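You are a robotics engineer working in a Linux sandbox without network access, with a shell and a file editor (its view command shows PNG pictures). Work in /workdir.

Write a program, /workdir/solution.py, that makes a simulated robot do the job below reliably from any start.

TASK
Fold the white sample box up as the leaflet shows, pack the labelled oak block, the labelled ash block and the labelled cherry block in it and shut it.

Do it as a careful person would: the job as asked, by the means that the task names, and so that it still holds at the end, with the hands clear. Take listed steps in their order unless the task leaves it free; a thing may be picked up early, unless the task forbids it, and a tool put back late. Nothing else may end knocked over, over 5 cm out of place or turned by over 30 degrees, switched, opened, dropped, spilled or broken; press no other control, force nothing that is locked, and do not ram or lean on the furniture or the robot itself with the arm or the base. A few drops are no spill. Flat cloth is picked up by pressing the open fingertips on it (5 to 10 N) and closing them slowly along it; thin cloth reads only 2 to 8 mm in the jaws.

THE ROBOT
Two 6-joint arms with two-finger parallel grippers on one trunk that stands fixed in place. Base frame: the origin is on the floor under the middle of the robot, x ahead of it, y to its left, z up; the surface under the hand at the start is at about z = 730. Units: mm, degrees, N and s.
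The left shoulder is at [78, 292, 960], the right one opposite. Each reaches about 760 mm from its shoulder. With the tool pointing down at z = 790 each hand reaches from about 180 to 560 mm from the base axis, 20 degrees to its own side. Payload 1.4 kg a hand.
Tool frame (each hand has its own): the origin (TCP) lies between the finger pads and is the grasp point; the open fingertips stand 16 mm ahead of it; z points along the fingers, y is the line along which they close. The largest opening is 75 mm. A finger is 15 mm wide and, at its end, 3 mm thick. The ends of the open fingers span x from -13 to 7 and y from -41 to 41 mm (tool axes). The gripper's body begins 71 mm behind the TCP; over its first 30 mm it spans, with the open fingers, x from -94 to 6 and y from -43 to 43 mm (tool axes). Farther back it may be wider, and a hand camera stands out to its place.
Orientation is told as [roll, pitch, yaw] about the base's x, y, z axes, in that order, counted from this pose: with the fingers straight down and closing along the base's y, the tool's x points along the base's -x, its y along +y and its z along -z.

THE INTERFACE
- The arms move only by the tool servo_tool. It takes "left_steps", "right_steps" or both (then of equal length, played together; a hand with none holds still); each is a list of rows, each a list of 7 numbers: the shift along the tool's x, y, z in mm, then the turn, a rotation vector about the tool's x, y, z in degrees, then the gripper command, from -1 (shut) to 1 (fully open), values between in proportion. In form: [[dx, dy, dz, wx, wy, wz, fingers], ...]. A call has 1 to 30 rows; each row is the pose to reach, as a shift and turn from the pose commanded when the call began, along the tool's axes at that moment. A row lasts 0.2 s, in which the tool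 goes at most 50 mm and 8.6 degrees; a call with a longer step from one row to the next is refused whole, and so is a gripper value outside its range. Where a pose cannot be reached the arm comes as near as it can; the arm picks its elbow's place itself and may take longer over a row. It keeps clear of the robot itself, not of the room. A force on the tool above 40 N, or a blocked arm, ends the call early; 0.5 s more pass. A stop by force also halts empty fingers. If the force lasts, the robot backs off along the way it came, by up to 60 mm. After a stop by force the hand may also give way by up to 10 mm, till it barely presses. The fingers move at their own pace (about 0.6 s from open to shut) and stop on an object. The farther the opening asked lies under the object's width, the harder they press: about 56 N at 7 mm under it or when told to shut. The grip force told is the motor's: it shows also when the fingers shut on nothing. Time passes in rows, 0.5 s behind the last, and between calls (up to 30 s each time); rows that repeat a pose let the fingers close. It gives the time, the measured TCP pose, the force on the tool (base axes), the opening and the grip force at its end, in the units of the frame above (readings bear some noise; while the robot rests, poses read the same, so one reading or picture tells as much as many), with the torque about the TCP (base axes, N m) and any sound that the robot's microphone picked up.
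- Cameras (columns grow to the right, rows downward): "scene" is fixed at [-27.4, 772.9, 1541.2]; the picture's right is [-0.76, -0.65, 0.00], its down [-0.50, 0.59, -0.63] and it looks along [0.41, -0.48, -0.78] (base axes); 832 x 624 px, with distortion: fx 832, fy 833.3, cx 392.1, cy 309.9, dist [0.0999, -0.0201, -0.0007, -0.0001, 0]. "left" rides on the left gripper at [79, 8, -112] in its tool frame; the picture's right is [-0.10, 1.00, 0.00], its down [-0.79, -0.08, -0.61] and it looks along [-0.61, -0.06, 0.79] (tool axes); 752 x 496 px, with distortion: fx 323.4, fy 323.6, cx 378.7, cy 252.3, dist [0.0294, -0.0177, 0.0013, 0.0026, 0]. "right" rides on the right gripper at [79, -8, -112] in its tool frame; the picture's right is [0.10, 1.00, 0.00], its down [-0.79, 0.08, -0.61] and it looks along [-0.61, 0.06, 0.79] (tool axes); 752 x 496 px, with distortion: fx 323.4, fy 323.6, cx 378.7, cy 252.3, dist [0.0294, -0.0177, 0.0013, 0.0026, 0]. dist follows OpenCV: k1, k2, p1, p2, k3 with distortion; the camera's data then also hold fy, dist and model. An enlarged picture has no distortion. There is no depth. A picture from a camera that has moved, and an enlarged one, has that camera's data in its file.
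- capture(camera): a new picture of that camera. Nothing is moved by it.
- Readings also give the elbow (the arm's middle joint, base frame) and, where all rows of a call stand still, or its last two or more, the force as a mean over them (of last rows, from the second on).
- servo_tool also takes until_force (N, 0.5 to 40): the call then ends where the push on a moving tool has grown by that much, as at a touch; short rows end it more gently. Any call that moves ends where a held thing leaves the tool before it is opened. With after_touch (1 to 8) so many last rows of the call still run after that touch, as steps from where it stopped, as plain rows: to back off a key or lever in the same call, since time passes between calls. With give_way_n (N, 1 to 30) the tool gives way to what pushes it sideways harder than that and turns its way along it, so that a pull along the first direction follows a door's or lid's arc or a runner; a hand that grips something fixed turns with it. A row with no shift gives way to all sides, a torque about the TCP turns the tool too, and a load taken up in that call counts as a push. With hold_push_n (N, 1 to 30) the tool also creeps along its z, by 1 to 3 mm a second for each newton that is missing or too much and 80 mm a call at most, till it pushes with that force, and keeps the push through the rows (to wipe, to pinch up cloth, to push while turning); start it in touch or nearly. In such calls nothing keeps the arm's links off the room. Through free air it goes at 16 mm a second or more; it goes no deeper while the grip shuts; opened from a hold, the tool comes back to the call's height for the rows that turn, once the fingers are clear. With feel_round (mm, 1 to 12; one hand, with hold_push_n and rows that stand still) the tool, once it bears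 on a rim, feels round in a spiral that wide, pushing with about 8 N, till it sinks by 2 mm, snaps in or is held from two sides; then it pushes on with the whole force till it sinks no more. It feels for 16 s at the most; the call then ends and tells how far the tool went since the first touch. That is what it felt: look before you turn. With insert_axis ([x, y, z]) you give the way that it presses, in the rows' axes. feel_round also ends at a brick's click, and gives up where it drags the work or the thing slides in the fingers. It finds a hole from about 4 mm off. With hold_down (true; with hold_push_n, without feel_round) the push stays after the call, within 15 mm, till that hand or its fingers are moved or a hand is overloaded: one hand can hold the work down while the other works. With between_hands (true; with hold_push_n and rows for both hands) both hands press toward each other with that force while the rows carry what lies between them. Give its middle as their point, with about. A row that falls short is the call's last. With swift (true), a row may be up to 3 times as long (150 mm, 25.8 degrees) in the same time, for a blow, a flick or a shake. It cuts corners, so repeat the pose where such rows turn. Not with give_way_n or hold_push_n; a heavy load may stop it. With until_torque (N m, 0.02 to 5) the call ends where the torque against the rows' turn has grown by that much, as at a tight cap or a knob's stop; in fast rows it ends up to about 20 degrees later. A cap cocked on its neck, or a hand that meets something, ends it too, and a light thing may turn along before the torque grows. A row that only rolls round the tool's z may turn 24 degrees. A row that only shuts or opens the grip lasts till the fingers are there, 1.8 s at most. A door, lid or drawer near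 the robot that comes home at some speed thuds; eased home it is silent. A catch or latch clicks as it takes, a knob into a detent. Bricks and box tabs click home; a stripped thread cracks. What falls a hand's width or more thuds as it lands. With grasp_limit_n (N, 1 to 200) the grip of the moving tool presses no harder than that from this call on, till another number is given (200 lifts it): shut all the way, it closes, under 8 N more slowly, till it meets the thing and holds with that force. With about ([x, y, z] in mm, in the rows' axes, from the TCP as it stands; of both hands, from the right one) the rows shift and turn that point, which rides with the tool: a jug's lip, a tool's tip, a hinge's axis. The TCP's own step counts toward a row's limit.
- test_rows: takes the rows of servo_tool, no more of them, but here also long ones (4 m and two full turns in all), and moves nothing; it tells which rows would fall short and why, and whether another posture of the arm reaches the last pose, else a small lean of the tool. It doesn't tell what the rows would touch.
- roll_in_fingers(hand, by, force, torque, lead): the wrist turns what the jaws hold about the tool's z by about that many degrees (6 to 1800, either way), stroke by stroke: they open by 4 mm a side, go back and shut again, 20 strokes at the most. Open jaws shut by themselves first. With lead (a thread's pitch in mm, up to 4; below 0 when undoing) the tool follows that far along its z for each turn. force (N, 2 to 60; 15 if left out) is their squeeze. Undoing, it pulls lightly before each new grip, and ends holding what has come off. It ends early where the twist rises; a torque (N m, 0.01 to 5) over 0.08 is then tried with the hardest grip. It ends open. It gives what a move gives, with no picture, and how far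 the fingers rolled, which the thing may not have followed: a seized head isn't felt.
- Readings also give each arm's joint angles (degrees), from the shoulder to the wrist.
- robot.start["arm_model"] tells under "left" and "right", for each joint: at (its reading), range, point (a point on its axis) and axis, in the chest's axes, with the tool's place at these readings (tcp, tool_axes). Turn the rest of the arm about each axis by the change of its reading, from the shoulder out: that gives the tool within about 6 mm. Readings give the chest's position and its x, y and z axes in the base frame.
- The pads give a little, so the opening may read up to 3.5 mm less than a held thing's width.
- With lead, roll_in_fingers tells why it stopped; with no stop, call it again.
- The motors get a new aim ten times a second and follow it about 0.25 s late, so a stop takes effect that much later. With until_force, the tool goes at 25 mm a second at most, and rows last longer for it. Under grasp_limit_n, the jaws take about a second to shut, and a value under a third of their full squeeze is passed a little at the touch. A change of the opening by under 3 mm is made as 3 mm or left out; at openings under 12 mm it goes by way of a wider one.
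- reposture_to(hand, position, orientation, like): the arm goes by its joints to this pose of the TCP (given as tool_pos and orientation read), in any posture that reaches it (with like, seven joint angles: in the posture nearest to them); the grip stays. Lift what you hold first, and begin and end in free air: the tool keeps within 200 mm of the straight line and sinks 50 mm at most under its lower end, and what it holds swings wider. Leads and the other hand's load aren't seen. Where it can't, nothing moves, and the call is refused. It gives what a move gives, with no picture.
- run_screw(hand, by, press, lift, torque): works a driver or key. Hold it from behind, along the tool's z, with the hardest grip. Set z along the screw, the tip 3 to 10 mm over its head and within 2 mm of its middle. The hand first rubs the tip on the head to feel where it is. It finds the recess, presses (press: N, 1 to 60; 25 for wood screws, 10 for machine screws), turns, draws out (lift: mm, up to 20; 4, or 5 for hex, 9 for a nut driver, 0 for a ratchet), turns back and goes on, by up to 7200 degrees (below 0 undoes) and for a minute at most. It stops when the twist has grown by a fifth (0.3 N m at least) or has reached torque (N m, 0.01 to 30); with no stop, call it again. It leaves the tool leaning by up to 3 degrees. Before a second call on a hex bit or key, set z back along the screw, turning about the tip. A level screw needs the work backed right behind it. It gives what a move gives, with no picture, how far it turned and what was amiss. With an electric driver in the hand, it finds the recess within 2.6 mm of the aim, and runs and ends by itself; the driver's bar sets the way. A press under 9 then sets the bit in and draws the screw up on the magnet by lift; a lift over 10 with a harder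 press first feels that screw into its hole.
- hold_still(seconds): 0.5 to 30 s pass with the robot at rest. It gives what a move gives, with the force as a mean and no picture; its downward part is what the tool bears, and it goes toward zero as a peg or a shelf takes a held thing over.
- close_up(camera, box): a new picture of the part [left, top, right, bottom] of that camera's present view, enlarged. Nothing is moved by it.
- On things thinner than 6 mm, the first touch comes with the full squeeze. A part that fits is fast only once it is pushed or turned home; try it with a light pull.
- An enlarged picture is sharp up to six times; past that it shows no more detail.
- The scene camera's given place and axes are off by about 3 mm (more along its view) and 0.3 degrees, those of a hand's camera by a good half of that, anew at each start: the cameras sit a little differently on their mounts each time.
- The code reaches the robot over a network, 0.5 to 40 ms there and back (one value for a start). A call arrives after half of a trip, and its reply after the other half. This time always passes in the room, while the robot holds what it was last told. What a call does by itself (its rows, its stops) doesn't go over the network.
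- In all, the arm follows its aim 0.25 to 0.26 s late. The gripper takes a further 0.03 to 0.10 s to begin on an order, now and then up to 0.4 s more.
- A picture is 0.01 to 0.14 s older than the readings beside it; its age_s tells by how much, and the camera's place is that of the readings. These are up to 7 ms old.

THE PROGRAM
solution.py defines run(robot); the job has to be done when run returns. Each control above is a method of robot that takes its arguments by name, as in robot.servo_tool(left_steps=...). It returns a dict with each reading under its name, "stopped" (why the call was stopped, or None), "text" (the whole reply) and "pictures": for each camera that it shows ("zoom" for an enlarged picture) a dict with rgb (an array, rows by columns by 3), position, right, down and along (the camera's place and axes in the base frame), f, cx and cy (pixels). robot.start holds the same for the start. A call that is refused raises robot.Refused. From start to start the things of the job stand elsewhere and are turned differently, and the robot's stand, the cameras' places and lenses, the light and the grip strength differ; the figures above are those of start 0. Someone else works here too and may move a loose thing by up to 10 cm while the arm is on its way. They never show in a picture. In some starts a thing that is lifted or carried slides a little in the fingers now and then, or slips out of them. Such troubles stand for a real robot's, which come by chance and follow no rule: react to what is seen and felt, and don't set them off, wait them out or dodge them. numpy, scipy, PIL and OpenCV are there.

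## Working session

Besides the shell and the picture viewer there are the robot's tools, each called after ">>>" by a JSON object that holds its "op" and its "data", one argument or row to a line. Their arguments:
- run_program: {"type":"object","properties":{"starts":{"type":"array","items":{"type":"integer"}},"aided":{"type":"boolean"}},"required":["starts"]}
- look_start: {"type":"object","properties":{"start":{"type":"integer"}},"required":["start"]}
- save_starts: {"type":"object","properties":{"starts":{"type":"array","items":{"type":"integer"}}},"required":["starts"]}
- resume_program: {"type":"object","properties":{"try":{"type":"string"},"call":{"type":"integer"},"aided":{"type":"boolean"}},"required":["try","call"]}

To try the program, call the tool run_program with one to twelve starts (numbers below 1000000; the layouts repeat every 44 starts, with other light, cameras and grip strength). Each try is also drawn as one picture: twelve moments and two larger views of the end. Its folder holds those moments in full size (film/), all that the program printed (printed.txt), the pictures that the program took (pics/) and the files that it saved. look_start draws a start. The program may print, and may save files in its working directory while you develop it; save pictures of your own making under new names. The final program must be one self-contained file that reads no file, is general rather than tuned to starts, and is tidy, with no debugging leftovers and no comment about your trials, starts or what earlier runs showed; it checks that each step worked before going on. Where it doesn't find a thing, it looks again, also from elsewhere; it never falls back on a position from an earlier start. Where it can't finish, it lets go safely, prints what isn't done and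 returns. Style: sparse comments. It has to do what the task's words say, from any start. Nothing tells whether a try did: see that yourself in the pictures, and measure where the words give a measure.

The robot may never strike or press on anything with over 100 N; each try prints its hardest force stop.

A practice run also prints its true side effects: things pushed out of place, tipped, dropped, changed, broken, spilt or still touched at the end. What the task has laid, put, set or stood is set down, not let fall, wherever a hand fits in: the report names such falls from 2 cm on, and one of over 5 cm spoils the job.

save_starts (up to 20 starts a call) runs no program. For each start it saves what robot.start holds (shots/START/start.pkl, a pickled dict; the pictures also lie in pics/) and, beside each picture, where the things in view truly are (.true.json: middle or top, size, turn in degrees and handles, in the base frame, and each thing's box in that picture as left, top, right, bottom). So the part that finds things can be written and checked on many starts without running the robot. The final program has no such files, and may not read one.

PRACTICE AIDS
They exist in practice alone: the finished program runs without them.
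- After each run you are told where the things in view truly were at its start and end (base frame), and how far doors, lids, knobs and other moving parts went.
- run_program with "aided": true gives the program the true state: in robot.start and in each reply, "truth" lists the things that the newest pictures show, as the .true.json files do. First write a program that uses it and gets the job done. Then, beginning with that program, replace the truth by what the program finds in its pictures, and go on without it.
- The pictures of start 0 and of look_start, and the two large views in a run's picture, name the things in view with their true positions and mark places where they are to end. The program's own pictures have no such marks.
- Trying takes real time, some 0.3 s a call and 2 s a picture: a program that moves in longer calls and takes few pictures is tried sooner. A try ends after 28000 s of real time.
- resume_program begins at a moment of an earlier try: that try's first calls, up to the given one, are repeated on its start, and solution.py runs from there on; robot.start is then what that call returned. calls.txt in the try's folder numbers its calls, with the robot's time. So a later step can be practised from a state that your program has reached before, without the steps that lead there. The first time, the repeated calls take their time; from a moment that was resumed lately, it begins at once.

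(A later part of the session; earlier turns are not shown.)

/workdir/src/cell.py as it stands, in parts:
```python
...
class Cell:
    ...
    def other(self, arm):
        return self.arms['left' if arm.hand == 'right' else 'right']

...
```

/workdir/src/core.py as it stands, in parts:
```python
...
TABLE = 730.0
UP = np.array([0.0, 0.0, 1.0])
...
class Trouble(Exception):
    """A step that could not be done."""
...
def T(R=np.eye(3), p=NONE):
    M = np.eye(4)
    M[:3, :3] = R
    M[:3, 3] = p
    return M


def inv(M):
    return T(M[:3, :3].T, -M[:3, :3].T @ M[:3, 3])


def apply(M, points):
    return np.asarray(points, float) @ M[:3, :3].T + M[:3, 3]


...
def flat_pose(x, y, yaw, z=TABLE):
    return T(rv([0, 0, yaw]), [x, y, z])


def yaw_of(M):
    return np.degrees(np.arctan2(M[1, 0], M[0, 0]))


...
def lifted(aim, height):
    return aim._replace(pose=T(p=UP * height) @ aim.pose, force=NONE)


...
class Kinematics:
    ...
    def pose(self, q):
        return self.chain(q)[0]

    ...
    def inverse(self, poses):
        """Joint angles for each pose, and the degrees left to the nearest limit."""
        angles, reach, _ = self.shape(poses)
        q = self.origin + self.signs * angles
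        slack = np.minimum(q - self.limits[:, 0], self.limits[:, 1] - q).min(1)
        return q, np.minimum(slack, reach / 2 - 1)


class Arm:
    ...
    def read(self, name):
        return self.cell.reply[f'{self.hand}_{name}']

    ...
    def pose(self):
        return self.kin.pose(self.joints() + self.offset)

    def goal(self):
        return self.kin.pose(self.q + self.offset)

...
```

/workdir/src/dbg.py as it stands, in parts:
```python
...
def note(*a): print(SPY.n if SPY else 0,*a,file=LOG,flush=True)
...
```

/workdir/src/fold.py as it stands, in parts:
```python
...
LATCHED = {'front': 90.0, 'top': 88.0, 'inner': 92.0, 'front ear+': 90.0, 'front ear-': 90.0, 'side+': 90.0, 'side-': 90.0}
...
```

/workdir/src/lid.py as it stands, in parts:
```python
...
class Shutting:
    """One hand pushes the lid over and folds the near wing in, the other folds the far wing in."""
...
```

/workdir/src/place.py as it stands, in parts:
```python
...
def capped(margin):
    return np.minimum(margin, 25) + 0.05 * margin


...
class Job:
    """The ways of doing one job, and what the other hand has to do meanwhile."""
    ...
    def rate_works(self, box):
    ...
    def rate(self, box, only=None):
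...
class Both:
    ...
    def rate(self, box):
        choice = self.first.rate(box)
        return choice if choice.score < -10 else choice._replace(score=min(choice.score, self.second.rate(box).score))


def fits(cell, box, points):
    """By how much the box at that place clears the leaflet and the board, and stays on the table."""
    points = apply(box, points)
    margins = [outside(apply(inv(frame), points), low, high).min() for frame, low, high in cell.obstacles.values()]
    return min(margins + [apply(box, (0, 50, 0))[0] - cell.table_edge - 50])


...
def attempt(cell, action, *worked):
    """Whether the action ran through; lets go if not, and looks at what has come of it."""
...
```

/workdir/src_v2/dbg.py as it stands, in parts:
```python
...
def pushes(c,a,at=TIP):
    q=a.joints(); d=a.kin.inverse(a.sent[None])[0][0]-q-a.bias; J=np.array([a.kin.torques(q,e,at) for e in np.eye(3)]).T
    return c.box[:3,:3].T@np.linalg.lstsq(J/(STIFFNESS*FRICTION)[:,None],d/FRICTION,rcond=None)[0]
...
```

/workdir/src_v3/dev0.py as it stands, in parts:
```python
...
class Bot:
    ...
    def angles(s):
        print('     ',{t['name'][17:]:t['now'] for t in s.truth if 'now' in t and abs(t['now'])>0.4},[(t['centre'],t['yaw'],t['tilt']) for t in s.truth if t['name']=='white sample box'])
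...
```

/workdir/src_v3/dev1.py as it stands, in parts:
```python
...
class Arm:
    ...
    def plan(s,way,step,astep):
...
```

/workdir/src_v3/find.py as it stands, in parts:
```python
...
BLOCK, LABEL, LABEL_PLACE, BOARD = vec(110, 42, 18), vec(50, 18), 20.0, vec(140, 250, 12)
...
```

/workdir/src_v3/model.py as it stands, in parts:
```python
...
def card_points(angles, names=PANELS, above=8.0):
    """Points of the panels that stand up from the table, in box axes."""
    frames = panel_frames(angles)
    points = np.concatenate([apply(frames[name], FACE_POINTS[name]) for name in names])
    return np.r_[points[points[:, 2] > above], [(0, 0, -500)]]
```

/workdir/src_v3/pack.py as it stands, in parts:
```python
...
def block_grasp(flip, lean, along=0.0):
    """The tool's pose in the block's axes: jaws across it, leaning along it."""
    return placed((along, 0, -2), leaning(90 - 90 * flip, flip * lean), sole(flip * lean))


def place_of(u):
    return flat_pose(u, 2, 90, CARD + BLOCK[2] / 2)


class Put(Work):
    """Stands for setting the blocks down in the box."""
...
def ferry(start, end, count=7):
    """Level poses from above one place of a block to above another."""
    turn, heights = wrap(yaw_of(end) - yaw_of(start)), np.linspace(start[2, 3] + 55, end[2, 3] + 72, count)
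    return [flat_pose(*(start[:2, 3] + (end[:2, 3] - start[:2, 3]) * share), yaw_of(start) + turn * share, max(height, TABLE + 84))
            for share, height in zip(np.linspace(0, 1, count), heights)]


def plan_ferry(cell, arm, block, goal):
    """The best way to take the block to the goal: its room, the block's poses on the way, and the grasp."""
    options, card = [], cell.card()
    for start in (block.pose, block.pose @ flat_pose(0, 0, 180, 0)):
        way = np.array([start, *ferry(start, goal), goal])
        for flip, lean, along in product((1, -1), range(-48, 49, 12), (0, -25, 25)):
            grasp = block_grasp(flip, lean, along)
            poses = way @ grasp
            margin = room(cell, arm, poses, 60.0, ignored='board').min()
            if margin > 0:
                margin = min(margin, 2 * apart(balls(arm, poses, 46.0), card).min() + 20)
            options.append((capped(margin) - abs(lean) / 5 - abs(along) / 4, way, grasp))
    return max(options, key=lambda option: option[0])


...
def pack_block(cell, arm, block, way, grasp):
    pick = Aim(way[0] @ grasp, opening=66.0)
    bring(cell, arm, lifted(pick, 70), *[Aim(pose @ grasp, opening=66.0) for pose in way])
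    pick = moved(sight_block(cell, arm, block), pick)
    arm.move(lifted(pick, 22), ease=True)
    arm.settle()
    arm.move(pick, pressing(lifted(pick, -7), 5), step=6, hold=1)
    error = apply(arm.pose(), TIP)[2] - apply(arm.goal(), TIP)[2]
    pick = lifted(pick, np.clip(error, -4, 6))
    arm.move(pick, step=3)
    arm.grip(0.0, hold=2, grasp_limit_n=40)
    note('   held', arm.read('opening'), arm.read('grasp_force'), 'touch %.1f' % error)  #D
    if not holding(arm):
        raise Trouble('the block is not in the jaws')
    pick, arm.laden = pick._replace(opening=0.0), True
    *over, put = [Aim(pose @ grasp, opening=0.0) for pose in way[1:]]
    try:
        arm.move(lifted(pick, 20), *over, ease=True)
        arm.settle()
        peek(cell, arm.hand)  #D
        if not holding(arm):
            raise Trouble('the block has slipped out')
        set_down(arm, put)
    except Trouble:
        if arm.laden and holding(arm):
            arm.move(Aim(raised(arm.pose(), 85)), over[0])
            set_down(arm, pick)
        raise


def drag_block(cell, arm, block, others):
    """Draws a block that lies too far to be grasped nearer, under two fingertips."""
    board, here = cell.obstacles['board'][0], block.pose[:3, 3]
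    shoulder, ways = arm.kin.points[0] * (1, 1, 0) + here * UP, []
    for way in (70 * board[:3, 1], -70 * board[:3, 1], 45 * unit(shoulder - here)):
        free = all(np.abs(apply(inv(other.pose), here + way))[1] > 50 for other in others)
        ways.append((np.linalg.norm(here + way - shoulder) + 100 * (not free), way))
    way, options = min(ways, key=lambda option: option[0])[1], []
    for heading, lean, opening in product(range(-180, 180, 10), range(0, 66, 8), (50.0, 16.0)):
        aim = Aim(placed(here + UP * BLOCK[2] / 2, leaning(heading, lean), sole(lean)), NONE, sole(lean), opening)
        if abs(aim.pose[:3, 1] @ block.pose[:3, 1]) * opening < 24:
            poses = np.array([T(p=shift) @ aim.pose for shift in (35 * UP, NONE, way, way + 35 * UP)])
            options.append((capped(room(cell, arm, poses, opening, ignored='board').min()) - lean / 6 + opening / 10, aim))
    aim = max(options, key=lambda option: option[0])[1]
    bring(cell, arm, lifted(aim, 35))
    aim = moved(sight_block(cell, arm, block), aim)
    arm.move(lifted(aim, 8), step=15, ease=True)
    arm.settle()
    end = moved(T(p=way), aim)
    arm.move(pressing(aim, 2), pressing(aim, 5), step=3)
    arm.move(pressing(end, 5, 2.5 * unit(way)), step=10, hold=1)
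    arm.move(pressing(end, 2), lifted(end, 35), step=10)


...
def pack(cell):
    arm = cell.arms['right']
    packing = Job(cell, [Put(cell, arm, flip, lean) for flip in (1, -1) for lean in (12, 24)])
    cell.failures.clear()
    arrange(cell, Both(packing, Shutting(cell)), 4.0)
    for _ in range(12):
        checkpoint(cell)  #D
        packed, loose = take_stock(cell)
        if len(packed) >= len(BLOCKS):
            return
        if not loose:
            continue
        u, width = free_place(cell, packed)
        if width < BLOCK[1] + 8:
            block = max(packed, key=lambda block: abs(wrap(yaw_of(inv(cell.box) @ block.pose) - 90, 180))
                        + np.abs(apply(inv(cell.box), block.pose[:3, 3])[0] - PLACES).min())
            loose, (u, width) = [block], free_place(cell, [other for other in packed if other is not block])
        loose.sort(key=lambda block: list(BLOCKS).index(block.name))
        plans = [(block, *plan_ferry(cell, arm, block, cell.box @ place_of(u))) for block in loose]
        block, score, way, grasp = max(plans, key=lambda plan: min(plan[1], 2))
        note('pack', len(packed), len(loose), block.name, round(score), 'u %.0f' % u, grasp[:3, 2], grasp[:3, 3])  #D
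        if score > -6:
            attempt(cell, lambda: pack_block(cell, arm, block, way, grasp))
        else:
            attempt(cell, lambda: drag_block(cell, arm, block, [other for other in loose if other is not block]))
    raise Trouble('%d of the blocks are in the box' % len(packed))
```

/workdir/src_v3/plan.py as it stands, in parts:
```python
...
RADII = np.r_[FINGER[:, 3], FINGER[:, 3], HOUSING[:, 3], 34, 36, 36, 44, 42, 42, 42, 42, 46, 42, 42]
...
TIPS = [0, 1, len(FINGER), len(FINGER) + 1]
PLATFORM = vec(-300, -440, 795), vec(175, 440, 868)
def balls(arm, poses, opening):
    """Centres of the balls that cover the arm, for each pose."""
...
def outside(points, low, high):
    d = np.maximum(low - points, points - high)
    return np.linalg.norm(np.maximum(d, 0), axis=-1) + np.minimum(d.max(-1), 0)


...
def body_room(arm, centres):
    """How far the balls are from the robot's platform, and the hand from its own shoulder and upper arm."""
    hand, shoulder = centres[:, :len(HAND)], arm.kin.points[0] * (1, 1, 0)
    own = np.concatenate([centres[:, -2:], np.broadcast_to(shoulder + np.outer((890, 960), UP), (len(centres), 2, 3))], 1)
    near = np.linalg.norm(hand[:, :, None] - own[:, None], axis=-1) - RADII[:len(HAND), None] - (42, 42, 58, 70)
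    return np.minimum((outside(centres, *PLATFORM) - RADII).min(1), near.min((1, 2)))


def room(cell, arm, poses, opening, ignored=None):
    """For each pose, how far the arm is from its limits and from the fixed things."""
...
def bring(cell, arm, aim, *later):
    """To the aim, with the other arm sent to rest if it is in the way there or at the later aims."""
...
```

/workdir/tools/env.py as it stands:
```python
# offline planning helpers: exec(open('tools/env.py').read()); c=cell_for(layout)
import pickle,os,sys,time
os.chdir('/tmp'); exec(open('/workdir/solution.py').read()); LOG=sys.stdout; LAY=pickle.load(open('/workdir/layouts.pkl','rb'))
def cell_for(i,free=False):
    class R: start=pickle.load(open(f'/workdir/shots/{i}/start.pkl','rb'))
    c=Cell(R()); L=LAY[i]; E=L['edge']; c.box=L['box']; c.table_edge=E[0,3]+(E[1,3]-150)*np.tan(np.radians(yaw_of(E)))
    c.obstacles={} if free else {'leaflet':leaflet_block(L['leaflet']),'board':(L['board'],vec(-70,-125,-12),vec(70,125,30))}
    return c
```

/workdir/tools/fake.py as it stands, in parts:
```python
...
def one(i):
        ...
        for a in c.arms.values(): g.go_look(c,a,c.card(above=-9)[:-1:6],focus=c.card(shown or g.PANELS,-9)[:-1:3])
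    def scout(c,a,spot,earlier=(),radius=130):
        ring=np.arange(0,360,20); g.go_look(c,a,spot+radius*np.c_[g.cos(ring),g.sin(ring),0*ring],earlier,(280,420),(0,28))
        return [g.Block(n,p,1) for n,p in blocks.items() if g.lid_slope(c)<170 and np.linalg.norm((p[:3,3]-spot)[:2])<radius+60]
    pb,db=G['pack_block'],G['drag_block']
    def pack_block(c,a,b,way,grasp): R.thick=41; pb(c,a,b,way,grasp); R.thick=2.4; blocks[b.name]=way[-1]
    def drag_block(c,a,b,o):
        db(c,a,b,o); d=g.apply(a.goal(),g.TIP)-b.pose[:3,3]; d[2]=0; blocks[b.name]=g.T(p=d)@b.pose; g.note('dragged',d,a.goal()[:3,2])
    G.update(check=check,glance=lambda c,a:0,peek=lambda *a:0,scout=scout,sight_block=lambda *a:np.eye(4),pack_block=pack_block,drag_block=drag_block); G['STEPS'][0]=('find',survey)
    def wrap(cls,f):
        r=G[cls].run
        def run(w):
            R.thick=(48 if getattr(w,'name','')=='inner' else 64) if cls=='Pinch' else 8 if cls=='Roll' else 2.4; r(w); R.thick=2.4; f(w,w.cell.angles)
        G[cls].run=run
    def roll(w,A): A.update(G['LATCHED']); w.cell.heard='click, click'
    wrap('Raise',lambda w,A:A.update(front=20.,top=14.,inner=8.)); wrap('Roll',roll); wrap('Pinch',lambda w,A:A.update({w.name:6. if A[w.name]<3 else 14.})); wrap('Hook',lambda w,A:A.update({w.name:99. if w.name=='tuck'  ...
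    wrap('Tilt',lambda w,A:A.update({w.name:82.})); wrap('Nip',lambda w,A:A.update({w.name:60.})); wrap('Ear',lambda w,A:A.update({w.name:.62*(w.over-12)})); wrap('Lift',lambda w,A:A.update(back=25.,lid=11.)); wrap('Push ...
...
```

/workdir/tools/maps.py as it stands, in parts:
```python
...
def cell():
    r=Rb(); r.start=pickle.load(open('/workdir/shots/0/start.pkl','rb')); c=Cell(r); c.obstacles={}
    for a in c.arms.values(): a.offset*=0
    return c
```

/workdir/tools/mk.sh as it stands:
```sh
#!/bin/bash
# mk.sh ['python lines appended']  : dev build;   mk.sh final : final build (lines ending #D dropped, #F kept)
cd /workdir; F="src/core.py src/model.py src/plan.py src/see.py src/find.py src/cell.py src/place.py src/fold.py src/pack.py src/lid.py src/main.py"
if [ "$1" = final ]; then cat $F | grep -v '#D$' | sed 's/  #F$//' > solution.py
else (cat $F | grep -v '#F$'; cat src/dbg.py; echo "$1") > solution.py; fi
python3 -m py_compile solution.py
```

```bash
cd /workdir; cat > /tmp/p1.py <<'E'
exec(open('/workdir/tools/env.py').read())
for i in range(44):
    c=cell_for(i); a=c.arms['right']; out=[]
    for n,p in LAY[i]['blocks'].items():
        best=(-99,)
        for half in (0,180):
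          for flip,lean,along in product((1,-1),range(-48,49,12),(0,-25,25)):
            P=np.array([T(p=UP*h)@p@flat_pose(0,0,half,0)@block_grasp(flip,lean,along) for h in (0,55,70)])
            m=room(c,a,P,60.,ignored='board').min(); s=capped(m)-abs(lean)/5-abs(along)/4
            if s>best[0]: best=(s,P,flip,lean,along)
        P=best[1]; C=balls(a,P,60.); q,sl=a.kin.inverse(P)
        if best[0]<8: out.append(f"{n} {p[:2,3].round()} s{best[0]:.0f} {best[2:]} slack{sl.round()} plat{(outside(C,*PLATFORM)-RADII).min(1).round()} body{body_room(a,C).round()} edge{(C[:,TIPS,0].min()-c.table_edge):.0f} q{q[-1].round()}")
    for o in out: print(i,round(yaw_of(LAY[i]['board'])),o)
print(a.kin.limits.tolist(), a.kin.points[0])
E
python3 /tmp/p1.py
```

```text
5 -100 ash [ 597. -298.] s-7 (1, -12, 0) slack[ 2. -1. -2.] plat[84. 82. 81.] body[84. 82. 81.] edge429 q[-8. 79. 14. 87. 78. 92.]
5 -100 cherry [ 676. -312.] s-90 (1, -12, 0) slack[-38. -40. -42.] plat[63. 75. 78.] body[63. 75. 78.] edge508 q[-8. 80. 14. 86. 78. 92.]
14 105 oak [567. -89.] s-24 (-1, 12, 0) slack[ -6.  -9. -10.] plat[63. 76. 79.] body[63. 76. 79.] edge218 q[15. 79. 14. 87. 78. 90.]
16 -83 cherry [ 652. -266.] s-72 (-1, 0, 0) slack[-30. -33. -35.] plat[66. 78. 81.] body[66. 78. 81.] edge307 q[  8.  79.  14.  88.  90. -89.]
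17 66 oak [ 742. -149.] s-64 (-1, 48, -25) slack[-23. -22. -22.] plat[46. 58. 61.] body[46. 58. 61.] edge381 q[ -2.  88.  14.  56.  46. 121.]
17 66 ash [ 669. -116.] s-13 (-1, -48, 25) slack[5. 2. 1.] plat[84. 91. 91.] body[84. 91. 91.] edge311 q[  7.  73.  29.  48.  50. -48.]
26 159 oak [675. -79.] s-8 (-1, -48, 25) slack[7. 5. 4.] plat[85. 94. 95.] body[85. 94. 95.] edge366 q[ 28.  70.  36.  38. 124.  38.]
27 -78 cherry [551. -84.] s-3 (1, -24, 0) slack[4. 2. 1.] plat[83. 90. 90.] body[83. 90. 90.] edge250 q[12. 74. 28. 78. 66. 90.]
34 -92 cherry [ 605. -161.] s-15 (1, -36, 0) slack[-2. -3. -4.] plat[54. 67. 70.] body[54. 67. 70.] edge402 q[-0. 84. 14. 81. 54. 92.]
38 -98 cherry [ 583. -305.] s3 (-1, 12, 0) slack[7. 4. 2.] plat[94. 99. 99.] body[94. 99. 99.] edge283 q[-9. 69. 32. 79. 78. 89.]
40 -24 cherry [667. -67.] s-15 (1, 48, -25) slack[3. 1. 0.] plat[77. 84. 83.] body[77. 84. 83.] edge306 q[ 30.  76.  25.  47. 127.  43.]
41 -61 ash [ 590. -148.] s-14 (-1, 24, 0) slack[-1. -3. -5.] plat[55. 69. 72.] body[55. 69. 72.] edge288 q[ 28.  81.  14.  85. 114. -92.]
41 -61 cherry [ 660. -110.] s-97 (-1, 24, 0) slack[-41. -43. -44.] plat[55. 67. 70.] body[55. 67. 70.] edge358 q[ 28.  82.  14.  84. 114. -91.]
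[[-148.0, 173.0], [-88.0, 118.0], [2.0, 175.0], [-88.0, 88.0], [2.0, 178.0], [-118.0, 118.0]] [  60.  -300.   919.1]
```

```bash
cd /workdir; cat > /tmp/p2.py <<'E'
exec(open('/workdir/tools/env.py').read())
for i,n,box in [(3,'oak',(375,125,-18)),(3,'ash',(375,125,-18)),(7,'cherry',(375,100,-18)),(8,'cherry',(360,150,-18)),(35,'cherry',(345,125,-18))]:
    c=cell_for(i); a=c.arms['right']; p=LAY[i]['blocks'][n]; goal=flat_pose(*box)@place_of(0); R=[]
    print(i,n,p[:2,3],round(yaw_of(p)))
    for half in (0,180):
      start=p@flat_pose(0,0,half,0); way=np.array([start,*ferry(start,goal),goal])
      for flip in (1,-1):
        r=[]
        for lean,along in product(range(-48,49,12),(0,-25,25)):
            P=way@block_grasp(flip,lean,along); m=room(c,a,P,60.,ignored='board'); r.append((m.min(),lean,along,m,P))
        _,lean,along,m,P=max(r,key=lambda r:r[0]); C=balls(a,P,60.)
        print('  ',half,flip,lean,along,m.round(),'slack',a.kin.inverse(P)[1].round(),'roll',a.kin.inverse(P)[0][[0,-1],5].round())
E
python3 /tmp/p2.py
```

```text
3 oak [250. -31.] 180
   0 1 12 0 [-17. -12.  24.  36.  56.  58.  26.  -6.   5.] slack [-6. -6. 12. 30. 36. 29. 13. -3.  2.] roll [-124.  -18.]
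   0 -1 24 -25 [ 54.  34.  44.  61.  57.  13. -33. -79. -79.] slack [ 27.  17.  22.  30.  28.   6. -17. -39. -39.] roll [ 37. 157.]
   180 1 12 0 [-19.  44.  44.  47.  62.  60.  27.  -6.   5.] slack [55. 51. 50. 47. 44. 30. 13. -3.  2.] roll [ 52. -18.]
   180 -1 24 -25 [ -51.  -32.  -32.  -41.  -76. -109. -108.  -79.  -79.] slack [ 16.  16.  -3. -21. -38. -54. -54. -39. -39.] roll [-102.  157.]
3 ash [ 250. -111.] 180
   0 1 0 -25 [-28. -28.  14.  30.  53.  57.  19. -27. -17.] slack [-14. -14.   7.  26.  36.  28.  10. -14.  -9.] roll [-132.  -18.]
   0 -1 24 -25 [ 65.  45.  50.  64.  67.  20. -30. -79. -79.] slack [ 33.  22.  25.  32.  34.  10. -15. -39. -39.] roll [ 28. 157.]
   180 1 12 0 [-19.  44.  44.  47.  62.  80.  37.  -6.   5.] slack [39. 44. 55. 53. 48. 40. 19. -3.  2.] roll [ 42. -18.]
   180 -1 24 -25 [ -51.  -32.  -32.  -51.  -84. -114. -106.  -79.  -79.] slack [ 11.  11.  -8. -25. -42. -57. -53. -39. -39.] roll [-107.  157.]
7 cherry [ 265. -298.] 135
   0 1 0 -25 [-24. -24.  28.  50.  75.  74.  52.  -7.   3.] slack [-12. -12.  15.  37.  44.  37.  26.  -4.   1.] roll [-130.  -19.]
   0 -1 24 -25 [ 81.  59.  72.  89.  56.   8. -36. -74. -74.] slack [ 42.  30.  36.  44.  28.   4. -18. -37. -37.] roll [ 26. 155.]
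   180 1 24 25 [ -3.  23.  22.  26.  39.  66. 105.  42.  53.] slack [19. 26. 31. 40. 52. 66. 52. 21. 26.] roll [ 43. -19.]
   180 -1 24 -25 [ -29.  -32.  -32.  -27.  -50.  -93. -113.  -74.  -74.] slack [  9.  14.  14.  -4. -25. -47. -57. -37. -37.] roll [-93. 155.]
8 cherry [ 336. -194.] -160
   0 1 -12 0 [-121. -121.  -44.   20.   56.   31.  -41. -105.  -98.] slack [-61. -61. -22.  10.  36.  16. -20. -53. -49.] roll [-179.  -13.]
   0 -1 24 -25 [ 38.  19.  17.  30.  56.  41. -23. -86. -86.] slack [ 19.  10.   8.  15.  28.  21. -12. -43. -43.] roll [  1. 161.]
   180 1 36 25 [ 28.  29.  40.  54.  70.  89. 108.  64.  73.] slack [25. 29. 36. 44. 55. 68. 57. 32. 36.] roll [  1. -14.]
   180 -1 36 -25 [-120. -120. -119. -122. -119. -110.  -99.  -87.  -87.] slack [-60. -60. -59. -61. -59. -55. -49. -44. -44.] roll [-178.  162.]
35 cherry [ 335. -302.] -132
   0 1 -12 25 [  12.   12. -100.  -37.   21.   46.  -17. -101.  -94.] slack [  6.   6. -50. -19.  22.  28.  -8. -50. -47.] roll [112. -13.]
   0 -1 24 -25 [ 66.  45.  24.  21.  41.  74.  -5. -85. -85.] slack [ 33.  23.  12.  11.  20.  37.  -2. -42. -42.] roll [-31. 160.]
   180 1 36 25 [ 56.  60.  64.  72.  86.  95. 105.  92. 102.] slack [28. 33. 32. 36. 44. 56. 71. 46. 51.] roll [-50. -14.]
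   180 -1 24 -25 [ 23.  22.  -2. -33. -57. -72. -81. -85. -85.] slack [ 14.  14.  -1. -17. -28. -36. -40. -42. -42.] roll [104. 160.]
```

```bash
cd /workdir; python3 - <<'E'
p='src/pack.py'; s=open(p).read()
a=s.index("def drag_block"); b=s.index("    for heading, lean, opening in product(range(-180, 180, 10)")
s=s[:a]+'''def handier(cell, arm, block, others, goal):
    """The shift on the board after which the block is easiest to take to the goal."""
    board, ways = cell.obstacles['board'][0], []
    for u, v in product((-42, 0, 42), (-72, -36, 0, 36, 72)):
        way = board[:3, :3] @ (u, v, 0)
        there = block._replace(pose=T(p=way) @ block.pose)
        free = all(abs(apply(inv(other.pose), there.pose[:3, 3])[1]) > 66 for other in others)
        if (u or v) and free and np.all(np.abs(apply(inv(board), there.pose[:3, 3])[:2]) < BOARD[:2] / 2 - 20):
            ways.append((plan_ferry(cell, arm, there, goal)[0] - np.hypot(u, v) / 12, way))
    if not ways:
        raise Trouble('a block is out of reach')
    return max(ways, key=lambda option: option[0])[1]


def drag_block(cell, arm, block, way):
    """Draws a block that lies too far to be grasped nearer, under two fingertips."""
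    here, options = block.pose[:3, 3], []
'''+s[b:]
s=s.replace("""        if score > -6:
            attempt(cell, lambda: pack_block(cell, arm, block, way, grasp))
        else:
            attempt(cell, lambda: drag_block(cell, arm, block, [other for other in loose if other is not block]))
""","""        if score < -6:
            shift = handier(cell, arm, block, [other for other in loose if other is not block], cell.box @ place_of(u))
            score, way, grasp = plan_ferry(cell, arm, block, T(p=shift) @ block.pose)
            note('  shift', shift, round(score))  #D
        attempt(cell, lambda: pack_block(cell, arm, block, way, grasp) if score >= -6 else drag_block(cell, arm, block, shift))
""")
open(p,'w').write(s)
E
cat > tools/fakepack.py <<'E'
# dry run of the packing and shutting alone, from a box at a typical place
import sys; src=open('/workdir/tools/fake.py').read()
src=src.replace("G['STEPS'][0]=('find',survey)","""G['STEPS'][0]=('find',survey); del G['STEPS'][1:6]
    def ready(c): c.angles.update({**G['LATCHED'],'back ear+':85.,'back ear-':85.,'wing+':60.,'wing-':60.,'tuck':99.}); c.locked.update(G['LATCHED'])
    G['STEPS'].insert(1,('ready',ready))""")
exec(src)
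E
tools/mk.sh; export OMP_NUM_THREADS=1; (python3 tools/fakepack.py 3 7 8 11 28 35 14 > /tmp/fa.txt 2>&1 & python3 tools/fakepack.py 5 16 17 26 34 40 41 > /tmp/fb.txt 2>&1; wait); cat /tmp/fa.txt /tmp/fb.txt; for n in 3 7 8 14 5 16 17 26 41; do echo "--- $n"; grep "pack \|shift\|dragged\|searched\|DO \|TROU" /tmp/fake/$n/log.txt | cut -c1-130 | head -24; done
```

```text
3 Not done: packing the blocks, shutting the lid (0 of the blocks are in the box).
7 The box is folded, packed and shut.
8 The box is folded, packed and shut.
11 The box is folded, packed and shut.
28 The box is folded, packed and shut.
35 The box is folded, packed and shut.
14 Not done: packing the blocks, shutting the lid (the arms have no room at the box).
5 Not done: packing the blocks, shutting the lid (1 of the blocks are in the box).
16 Not done: packing the blocks, shutting the lid (2 of the blocks are in the box).
17 The box is folded, packed and shut.
26 The box is folded, packed and shut.
34 The box is folded, packed and shut.
40 The box is folded, packed and shut.
41 The box is folded, packed and shut.
--- 3
0    searched 46 26 (array([360., 125.]), -18)
11 DO Put  right [1.0, 24.0] score 26 at [360. 125. -18.]
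13 pack 0 3 oak -21 u 53 [ 0.2  0.  -1. ] [ 3.5  0.  15.1]
13   shift [42. -0.  0.] 18
26 pack 0 3 oak -18 u 53 [ 0.4  0.  -0.9] [24.9  0.  15.5]
26   shift [-42.   0.   0.] 18
39 pack 0 3 oak -21 u 53 [ 0.2  0.  -1. ] [ 3.5  0.  15.1]
39   shift [42. -0.  0.] 18
52 pack 0 3 oak -18 u 53 [ 0.4  0.  -0.9] [24.9  0.  15.5]
52   shift [-42.   0.   0.] 18
65 pack 0 3 oak -21 u 53 [ 0.2  0.  -1. ] [ 3.5  0.  15.1]
65   shift [42. -0.  0.] 18
78 pack 0 3 oak -18 u 53 [ 0.4  0.  -0.9] [24.9  0.  15.5]
78   shift [-42.   0.   0.] 18
91 pack 0 3 oak -21 u 53 [ 0.2  0.  -1. ] [ 3.5  0.  15.1]
91   shift [42. -0.  0.] 18
104 pack 0 3 oak -18 u 53 [ 0.4  0.  -0.9] [24.9  0.  15.5]
104   shift [-42.   0.   0.] 18
117 pack 0 3 oak -21 u 53 [ 0.2  0.  -1. ] [ 3.5  0.  15.1]
117   shift [42. -0.  0.] 18
130 pack 0 3 oak -18 u 53 [ 0.4  0.  -0.9] [24.9  0.  15.5]
130   shift [-42.   0.   0.] 18
143 pack 0 3 oak -21 u 53 [ 0.2  0.  -1. ] [ 3.5  0.  15.1]
143   shift [42. -0.  0.] 18
--- 7
0    searched 34 26 (array([360., 125.]), -18)
11 DO Put  right [1.0, 24.0] score 26 at [360. 125. -18.]
13 pack 0 3 oak 22 u 53 [ 0.4  0.  -0.9] [-0.1  0.  15.5]
26 pack 1 2 ash 18 u -53 [ 0.4  0.  -0.9] [-0.1  0.  15.5]
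39 pack 2 1 cherry -7 u -0 [ 0.2  0.  -1. ] [ 3.5  0.  15.1]
39   shift [55.2 -4.2  0. ] 25
52 pack 2 1 cherry 22 u -0 [ 0.4  0.  -0.9] [-0.1  0.  15.5]
64 DO Lift  left [1.0, 8.0] score 22 hold [ 55.  -83.2] [ 0.7 -0.  -0.7] -5.0 at [360. 125. -18.]
80 DO Push  left [-1.0, -24.0] score 26 hold [ 55.  -83.2] [ 0.  0. -1.] -5.0 at [360. 125. -18.]
--- 8
0    searched 47 17 (array([360., 150.]), -18)
11 DO Put  right [1.0, 24.0] score 17 at [360. 150. -18.]
13 pack 0 3 cherry 13 u 53 [ 0.4  0.  -0.9] [-0.1  0.  15.5]
26 pack 1 2 ash 6 u -53 [ 0.4  0.  -0.9] [24.9  0.  15.5]
39 pack 2 1 oak -21 u 0 [ 0.2  0.  -1. ] [ 3.5  0.  15.1]
39   shift [ 64.1 -53.3   0. ] 25
52 pack 2 1 oak 22 u 0 [ 0.4  0.  -0.9] [-0.1  0.  15.5]
64 DO Lift  left [1.0, 8.0] score 10 hold [ 55.  -83.2] [ 0.7 -0.  -0.7] -5.0 at [360. 150. -18.]
80 DO Push  left [-1.0, -24.0] score 21 hold [ 55.  -83.2] [ 0.  0. -1.] -5.0 at [360. 150. -18.]
--- 14
0    searched 94 -11 (array([435.,  75.]), 0)
11    searched 100 -8 False
--- 5
0    searched 11 25 (array([405.,  75.]), -18)
11 DO Put  right [1.0, 24.0] score 25 at [405.  75. -18.]
13 pack 0 3 oak 22 u 53 [ 0.4  0.  -0.9] [-0.1  0.  15.5]
28 pack 1 2 ash -10 u -53 [ 0.6  0.  -0.8] [-3.7  0.  15.1]
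28   shift [-42.7 -35.1   0. ] -6
28 TROUBLE a pose is out of reach
31 pack 1 2 ash -10 u -53 [ 0.6  0.  -0.8] [-3.7  0.  15.1]
31   shift [-42.7 -35.1   0. ] -6
31 TROUBLE a pose is out of reach
34 pack 1 2 ash -10 u -53 [ 0.6  0.  -0.8] [-3.7  0.  15.1]
34   shift [-42.7 -35.1   0. ] -6
34 TROUBLE a pose is out of reach
37 pack 1 2 ash -10 u -53 [ 0.6  0.  -0.8] [-3.7  0.  15.1]
37   shift [-42.7 -35.1   0. ] -6
37 TROUBLE a pose is out of reach
40 pack 1 2 ash -10 u -53 [ 0.6  0.  -0.8] [-3.7  0.  15.1]
40   shift [-42.7 -35.1   0. ] -6
40 TROUBLE a pose is out of reach
43 pack 1 2 ash -10 u -53 [ 0.6  0.  -0.8] [-3.7  0.  15.1]
43   shift [-42.7 -35.1   0. ] -6
43 TROUBLE a pose is out of reach
46 pack 1 2 ash -10 u -53 [ 0.6  0.  -0.8] [-3.7  0.  15.1]
46   shift [-42.7 -35.1   0. ] -6
46 TROUBLE a pose is out of reach
--- 16
0    searched 129 10 (array([450.,  25.]), -18)
11 DO Put  right [1.0, 24.0] score 10 at [450.  25. -18.]
13 pack 0 3 oak 22 u 53 [ 0.4  0.  -0.9] [-0.1  0.  15.5]
28 pack 1 2 ash 7 u -53 [ 0.2  0.  -1. ] [ 3.5  0.  15.1]
42 pack 2 1 cherry -71 u -0 [ 0.  0. -1.] [ 1.5  0.  14. ]
42   shift [-76.6  32.9   0. ] -71
47 dragged [-72.9  32.9   0. ] [ 0.7 -0.  -0.7]
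50 pack 2 1 cherry -4 u -0 [ 0.2  0.  -1. ] [ 3.5  0.  15.1]
50 TROUBLE a pose is out of reach
53 pack 2 1 cherry -4 u -0 [ 0.2  0.  -1. ] [ 3.5  0.  15.1]
53 TROUBLE a pose is out of reach
56 pack 2 1 cherry -4 u -0 [ 0.2  0.  -1. ] [ 3.5  0.  15.1]
56 TROUBLE a pose is out of reach
59 pack 2 1 cherry -4 u -0 [ 0.2  0.  -1. ] [ 3.5  0.  15.1]
59 TROUBLE a pose is out of reach
62 pack 2 1 cherry -4 u -0 [ 0.2  0.  -1. ] [ 3.5  0.  15.1]
62 TROUBLE a pose is out of reach
65 pack 2 1 cherry -4 u -0 [ 0.2  0.  -1. ] [ 3.5  0.  15.1]
65 TROUBLE a pose is out of reach
68 pack 2 1 cherry -4 u -0 [ 0.2  0.  -1. ] [ 3.5  0.  15.1]
68 TROUBLE a pose is out of reach
71 pack 2 1 cherry -4 u -0 [ 0.2  0.  -1. ] [ 3.5  0.  15.1]
71 TROUBLE a pose is out of reach
74 pack 2 1 cherry -4 u -0 [ 0.2  0.  -1. ] [ 3.5  0.  15.1]
--- 17
0    searched 98 13 (array([465.,  25.]), -18)
11 DO Put  right [1.0, 24.0] score 13 at [465.  25. -18.]
13 pack 0 3 cherry 18 u 53 [ 0.6  0.  -0.8] [-3.7  0.  15.1]
27 pack 1 2 ash -12 u -53 [ 0.7  0.  -0.7] [-32.2   0.   13.9]
27   shift [-82.9  -9.1   0. ] -12
32 dragged [-79.2  -9.1   0. ] [ 0.7 -0.  -0.7]
35 pack 1 2 ash 19 u -53 [ 0.6  0.  -0.8] [-3.7  0.  15.1]
48 pack 2 1 oak -67 u 0 [ 0.7 -0.  -0.7] [-9.2  0.  11.7]
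48   shift [-82.9  -9.1   0. ] -64
53 dragged [-79.8  -8.6   0. ] [ 0.8  0.1 -0.6]
56 pack 2 1 oak -5 u 0 [ 0.7  0.  -0.7] [-32.2   0.   13.9]
69 DO Lift  left [-1.0, 24.0] score 25 hold [ 55.  -83.2] [ 0.3  0.  -1. ] -5.0 at [465.  25. -18.]
84 DO Push  left [-1.0, -24.0] score 13 hold [  0.  -83.2] [ 0.3  0.  -1. ] -5.0 at [465.  25. -18.]
--- 26
0    searched 81 25 (array([420.,  75.]), -18)
11 DO Put  right [1.0, 24.0] score 25 at [420.  75. -18.]
13 pack 0 3 ash 13 u 53 [ 0.7  0.  -0.7] [-7.2  0.  13.9]
27 pack 1 2 cherry 19 u -53 [ 0.6  0.  -0.8] [-3.7  0.  15.1]
41 pack 2 1 oak -8 u 0 [ 0.7  0.  -0.7] [-32.2   0.   13.9]
41   shift [-65.  -52.2   0. ] -8
47 dragged [-63.  -49.8   0. ] [ 0.5  0.6 -0.6]
50 pack 2 1 oak 19 u 0 [ 0.6  0.  -0.8] [-3.7  0.  15.1]
62 DO Lift  left [-1.0, 8.0] score 14 hold [ 55.  -83.2] [ 0.  0. -1.] -5.0 at [420.  75. -18.]
77 DO Push  left [-1.0, -24.0] score 24 hold [ 55.  -83.2] [ 0.3  0.  -1. ] -5.0 at [420.  75. -18.]
--- 41
0    searched 54 23 (array([420.,  75.]), -18)
11 DO Put  right [1.0, 24.0] score 23 at [420.  75. -18.]
13 pack 0 3 oak 21 u 53 [ 0.4  0.  -0.9] [-0.1  0.  15.5]
27 pack 1 2 ash -17 u -53 [ 0.7  0.  -0.7] [-7.2  0.  13.9]
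27   shift [-63.  -34.9   0. ] -13
32 dragged [-59.  -33.5   0. ] [ 0.6  0.2 -0.8]
35 pack 1 2 ash 22 u -53 [ 0.2  0.  -1. ] [ 3.5  0.  15.1]
48 pack 2 1 cherry -98 u 0 [-0.2  0.  -1. ] [-0.6  0.  14.5]
48   shift [-42.6 -71.6   0. ] -96
53 dragged [-39.2 -70.4   0. ] [ 0.7  0.3 -0.7]
56 pack 2 1 cherry -26 u 0 [ 0.7  0.  -0.7] [-7.2  0.  13.9]
56   shift [-63.  -34.9   0. ] -23
61 dragged [-59.4 -34.3   0. ] [ 0.7  0.1 -0.7]
64 pack 2 1 cherry 22 u 0 [ 0.4  0.  -0.9] [-0.1  0.  15.5]
76 DO Lift  left [-1.0, 8.0] score 14 hold [ 55.  -83.2] [ 0.  0. -1.] -5.0 at [420.  75. -18.]
91 DO Push  left [-1.0, -24.0] score 23 hold [ 55.  -83.2] [ 0.3  0.  -1. ] -5.0 at [420.  75. -18.]
```

```bash
cd /workdir; python3 - <<'E'
p='src/pack.py'; s=open(p).read()
s=s.replace("np.linspace(start[2, 3] + 55, end[2, 3] + 72, count)","np.linspace(start[2, 3] + 60, end[2, 3] + 72, count)")
s=s.replace("bring(cell, arm, lifted(pick, 70),","bring(cell, arm, lifted(pick, 60),")
s=s.replace("options.append((capped(margin) - abs(lean) / 5 - abs(along) / 4, way, grasp))","options.append((margin - 2 if margin < 2 else 16 + capped(margin) - abs(lean) / 5 - abs(along) / 4, way, grasp))")
s=s.replace('''def handier(cell''','''def plan_relay(cell, arm, block, goal):
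    """The best way to a free place on the table, from where a new grasp takes the block to the goal."""
    options, card = [(-99.0, None, None)], cell.card(above=-9)
    for x, y in product((340, 400, 460), range(-340, -30, 60)):
        place = flat_pose(x, y, yaw_of(goal), TABLE + BLOCK[2] / 2)
        corners = apply(place, [(u, v, 0) for u in (-55, 0, 55) for v in (-45, 45)])
        margins = [outside(apply(inv(frame), corners), low, high).min() for frame, low, high in cell.obstacles.values()]
        if min(*margins, cdist(corners, card).min() - 30, corners[:, 0].min() - cell.table_edge) > 20:
            score, way, grasp = plan_ferry(cell, arm, block, place)
            if score > max(0, options[-1][0]):
                options.append((min(score, plan_ferry(cell, arm, block._replace(pose=place), goal)[0]), way, grasp))
    return max(options, key=lambda option: option[0])


def handier(cell''')
a=s.index("        block, score, way, grasp = max(plans"); b=s.index("    raise Trouble('%d of the blocks")
s=s[:a]+'''        block, score, way, grasp = max(plans, key=lambda plan: min(plan[1], 18))
        note('pack', len(packed), len(loose), block.name, round(score), 'u %.0f' % u, grasp[:3, 2], grasp[:3, 3])  #D
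        if score < 0:
            score, way, grasp = plan_relay(cell, arm, block, goal)
            note('  relay', round(score), score > 0 and way[-1][:3, 3])  #D
        if score >= 0:
            attempt(cell, lambda: pack_block(cell, arm, block, way, grasp))
        else:
            shift = handier(cell, arm, block, [other for other in loose if other is not block], goal)
            note('  shift', shift)  #D
            attempt(cell, lambda: drag_block(cell, arm, block, shift))
'''+s[b:]
s=s.replace("""        plans = [(block, *plan_ferry(cell, arm, block, cell.box @ place_of(u))) for block in loose]""","""        goal = cell.box @ place_of(u)
        plans = [(block, *plan_ferry(cell, arm, block, goal)) for block in loose]""")
open(p,'w').write(s)
E
tools/mk.sh; cat > /tmp/p3.py <<'E'
exec(open('/workdir/tools/env.py').read())
c=cell_for(14); c.angles.update({**LATCHED,'back ear+':85.,'back ear-':85.,'wing+':60.,'wing-':60.,'tuck':99.}); c.locked.update(LATCHED)
S=Shutting(c); P=Job(c,[Put(c,c.arms['right'],f,l) for f in (1,-1) for l in (12,24)]); pts=card_points(c.angles,above=-9)[:-1:3]
for yaw in (-27,-18,-9,0):
  print('yaw',yaw)
  for y in range(75,201,25):
    print(y,*['%4.0f/%4.0f/%4.0f/%4.0f |'%(fits(c,b,pts),P.rate(b).score,S.pushes.rate_works(b)[0][0],S.rate(b).score) for x in range(375,480,15) for b in [flat_pose(x,y,yaw)]])
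E
export OMP_NUM_THREADS=1; python3 /tmp/p3.py & python3 tools/fakepack.py 3 7 5 16 > /tmp/fa.txt 2>&1; wait; cat /tmp/fa.txt; for n in 3 7 5 16; do echo "--- $n"; grep "pack \|shift\|relay\|dragged\|TROU" /tmp/fake/$n/log.txt | cut -c1-130 | head -14; done
```

```text
yaw -27
75    9/  28/ -36/ -36 |    5/  28/ -36/ -36 |    1/  27/ -36/ -36 |   -3/  27/ -46/ -46 |   -7/  25/ -51/ -51 |   -9/  13/ -50/ -50 |  -11/   0/ -49/ -49 |
100   30/  28/ -36/ -36 |   29/  27/ -36/ -36 |   25/  27/ -36/ -36 |   21/  21/ -55/ -55 |   18/   9/ -53/ -53 |   14/  -3/ -52/ -52 |   10/ -15/ -55/ -55 |
125   30/  27/ -36/ -36 |   45/  26/ -36/ -36 |   49/  15/ -58/ -58 |   46/   4/ -57/ -57 |   42/  -8/ -55/ -55 |   38/ -19/ -54/ -54 |   34/ -31/ -66/ -66 |
150   30/  18/ -36/ -36 |   45/   7/ -61/ -61 |   60/  -3/ -59/ -59 |   70/ -14/ -58/ -58 |   66/ -25/ -57/ -57 |   62/ -36/ -64/ -64 |   58/ -48/ -78/ -78 |
175   30/  -2/ -63/ -63 |   45/ -12/ -62/ -62 |   60/ -22/ -61/ -61 |   75/ -32/ -59/ -59 |   90/ -43/ -64/ -64 |   86/ -54/ -77/ -77 |   82/ -65/ -91/ -91 |
200   30/ -22/ -64/ -64 |   45/ -31/ -63/ -63 |   60/ -41/ -62/ -62 |   75/ -51/ -65/ -65 |   90/ -62/ -78/ -78 |   99/ -72/ -91/ -91 |   86/ -83/-104/-104 |
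yaw -18
75   13/  28/ -36/ -36 |    9/  27/ -36/ -36 |    5/  27/ -36/ -36 |    1/  25/ -25/ -25 |   -3/  13/ -10/ -10 |   -7/   1/   4/   4 |   -9/ -12/   5/   5 |
100   22/  27/ -36/ -36 |   33/  27/ -36/ -36 |   29/  21/ -36/ -36 |   25/   9/ -25/ -25 |   21/  -3/ -10/ -10 |   18/ -15/   4/   4 |   14/ -27/ -16/ -16 |
125   22/  26/ -36/ -36 |   37/  15/ -36/ -36 |   52/   4/ -36/ -36 |   49/  -8/ -25/ -25 |   46/ -19/ -10/ -10 |   42/ -31/ -19/ -19 |   38/ -43/ -51/ -51 |
150   22/   7/ -36/ -36 |   37/  -4/ -36/ -36 |   52/ -14/ -36/ -36 |   67/ -25/ -25/ -25 |   70/ -36/ -26/ -26 |   66/ -48/ -54/ -54 |   62/ -59/ -52/ -52 |
175   22/ -12/ -36/ -36 |   37/ -22/ -36/ -36 |   52/ -33/ -36/ -36 |   67/ -43/ -40/ -40 |   82/ -54/ -57/ -57 |   90/ -65/ -55/ -55 |   86/ -76/ -54/ -54 |
200   22/ -32/ -36/ -36 |   37/ -42/ -36/ -36 |   52/ -52/ -61/ -61 |   67/ -62/ -60/ -60 |   82/ -73/ -58/ -58 |   97/ -83/ -57/ -57 |  110/ -94/ -55/ -55 |
yaw -9
75   15/  27/ -43/ -43 |   16/  27/ -39/ -39 |   12/  25/ -39/ -39 |    8/  13/ -26/ -26 |    4/   1/ -13/ -13 |    0/ -11/   1/ -13 |   -4/ -24/   3/ -27 |
100   15/  27/ -39/ -39 |   30/  21/ -39/ -39 |   36/   9/ -37/ -37 |   32/  -3/ -26/ -26 |   28/ -15/ -11/ -11 |   25/ -27/   1/ -21 |   21/ -39/  14/ -36 |
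125   15/  14/ -36/ -36 |   30/   3/ -36/ -36 |   45/  -8/ -36/ -36 |   56/ -19/ -26/ -26 |   53/ -31/ -11/ -17 |   49/ -43/   1/ -31 |   45/ -55/  17/ -45 |
150   15/  -5/ -36/ -36 |   30/ -15/ -36/ -36 |   45/ -26/ -36/ -36 |   60/ -37/ -26/ -26 |   75/ -48/ -11/ -28 |   73/ -60/   1/ -42 |   69/ -71/  17/ -56 |
175   15/ -24/ -36/ -36 |   30/ -34/ -36/ -36 |   45/ -44/ -36/ -36 |   60/ -55/ -26/ -26 |   75/ -66/ -11/ -40 |   90/ -77/   1/ -54 |   93/ -88/   4/ -68 |
200   15/ -43/ -36/ -36 |   30/ -53/ -36/ -36 |   45/ -63/ -36/ -36 |   60/ -74/ -26/ -39 |   75/ -84/ -11/ -53 |   90/ -95/  -2/ -66 |  105/ -99/ -28/ -80 |
yaw 0
75    7/  27/ -67/ -67 |   22/  25/ -60/ -60 |   22/  13/ -54/ -54 |   18/   1/ -49/ -49 |   14/ -11/ -44/ -44 |   10/ -24/ -41/ -51 |    6/ -36/ -38/ -66 |
100    7/  20/ -48/ -48 |   22/   8/ -48/ -48 |   37/  -3/ -43/ -43 |   42/ -15/ -38/ -38 |   38/ -27/ -23/ -45 |   34/ -39/ -21/ -60 |   31/ -51/ -19/ -74 |
125    7/   2/ -44/ -44 |   22/  -9/ -44/ -44 |   37/ -20/ -43/ -43 |   52/ -32/ -38/ -41 |   62/ -43/ -22/ -55 |   59/ -55/  -8/ -70 |   55/ -65/  -6/ -84 |
150    7/ -17/ -43/ -43 |   22/ -27/ -43/ -43 |   37/ -38/ -43/ -43 |   52/ -49/ -38/ -53 |   67/ -60/ -22/ -66 |   82/ -72/  -8/ -81 |   79/ -74/   6/ -95 |
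175    7/ -36/ -43/ -43 |   22/ -46/ -43/ -43 |   37/ -57/ -43/ -51 |   52/ -67/ -38/ -65 |   67/ -78/ -22/ -79 |   82/ -88/  -8/ -92 |   97/ -83/   7/-106 |
200    7/ -55/ -43/ -43 |   22/ -65/ -43/ -52 |   37/ -76/ -43/ -65 |   52/ -86/ -38/ -78 |   67/ -97/ -22/ -92 |   82/ -96/  -8/-105 |   97/ -91/   7/-119 |
3 The box is folded, packed and shut.
7 The box is folded, packed and shut.
5 The box is folded, packed and shut.
16 The box is folded, packed and shut.
--- 3
13 pack 0 3 oak -19 u 53 [ 0.2  0.  -1. ] [ 3.5  0.  15.1]
13   relay 38 [ 340. -340.  739.]
29 pack 0 3 oak 38 u 53 [ 0.4  0.  -0.9] [-0.1  0.  15.5]
44 pack 1 2 ash -8 u -53 [ 0.  0. -1.] [-23.5   0.   14. ]
44   relay 38 [ 340. -340.  739.]
60 pack 1 2 ash 38 u -53 [ 0.4  0.  -0.9] [-0.1  0.  15.5]
75 pack 2 1 cherry -21 u -0 [ 0.  0. -1.] [-23.5   0.   14. ]
75   relay 39 [ 340. -340.  739.]
91 pack 2 1 cherry 39 u -0 [ 0.4  0.  -0.9] [-0.1  0.  15.5]
--- 7
13 pack 0 3 oak 38 u 53 [ 0.4  0.  -0.9] [-0.1  0.  15.5]
26 pack 1 2 ash 34 u -53 [ 0.4  0.  -0.9] [-0.1  0.  15.5]
39 pack 2 1 cherry -5 u -0 [ 0.4  0.  -0.9] [24.9  0.  15.5]
39   relay 39 [ 460. -340.  739.]
52 pack 2 1 cherry 39 u -0 [ 0.4  0.  -0.9] [-0.1  0.  15.5]
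--- 5
13 pack 0 3 oak 38 u 53 [ 0.4  0.  -0.9] [-0.1  0.  15.5]
27 pack 1 2 ash -1 u -53 [ 0.7  0.  -0.7] [17.8  0.  13.9]
27   relay -99 False
27   shift [-42.7 -35.1   0. ]
32 dragged [-38.5 -35.1   0. ] [ 0.6 -0.  -0.8]
35 pack 1 2 ash 37 u -53 [ 0.4  0.  -0.9] [-0.1  0.  15.5]
49 pack 2 1 cherry -81 u 0 [ 0.7  0.  -0.7] [17.8  0.  13.9]
49   relay -99 False
49   shift [-63.6  53.9   0. ]
54 dragged [-59.9  53.8   0. ] [ 0.7 -0.  -0.7]
57 pack 2 1 cherry -9 u 0 [ 0.7  0.  -0.7] [17.8  0.  13.9]
57   relay -99 False
57   shift [-70.9  12.5   0. ]
62 dragged [-66.7  12.5   0. ] [ 0.6 -0.  -0.8]
--- 16
13 pack 0 3 oak 38 u 53 [ 0.4  0.  -0.9] [-0.1  0.  15.5]
27 pack 1 2 ash 23 u -53 [ 0.2  0.  -1. ] [ 3.5  0.  15.1]
41 pack 2 1 cherry -68 u -0 [-0.2  0.  -1. ] [-25.6   0.   14.5]
41   relay -99 False
41   shift [-71.5  -8.8   0. ]
46 dragged [-67.7  -8.8   0. ] [ 0.7 -0.  -0.7]
49 pack 2 1 cherry -2 u -0 [ 0.6  0.  -0.8] [21.3  0.  15.1]
49   relay -99 False
49   shift [-35.7  -4.4   0. ]
54 dragged [-31.5  -4.4   0. ] [ 0.6 -0.  -0.8]
57 pack 2 1 cherry 38 u -0 [ 0.4  0.  -0.9] [-0.1  0.  15.5]
```

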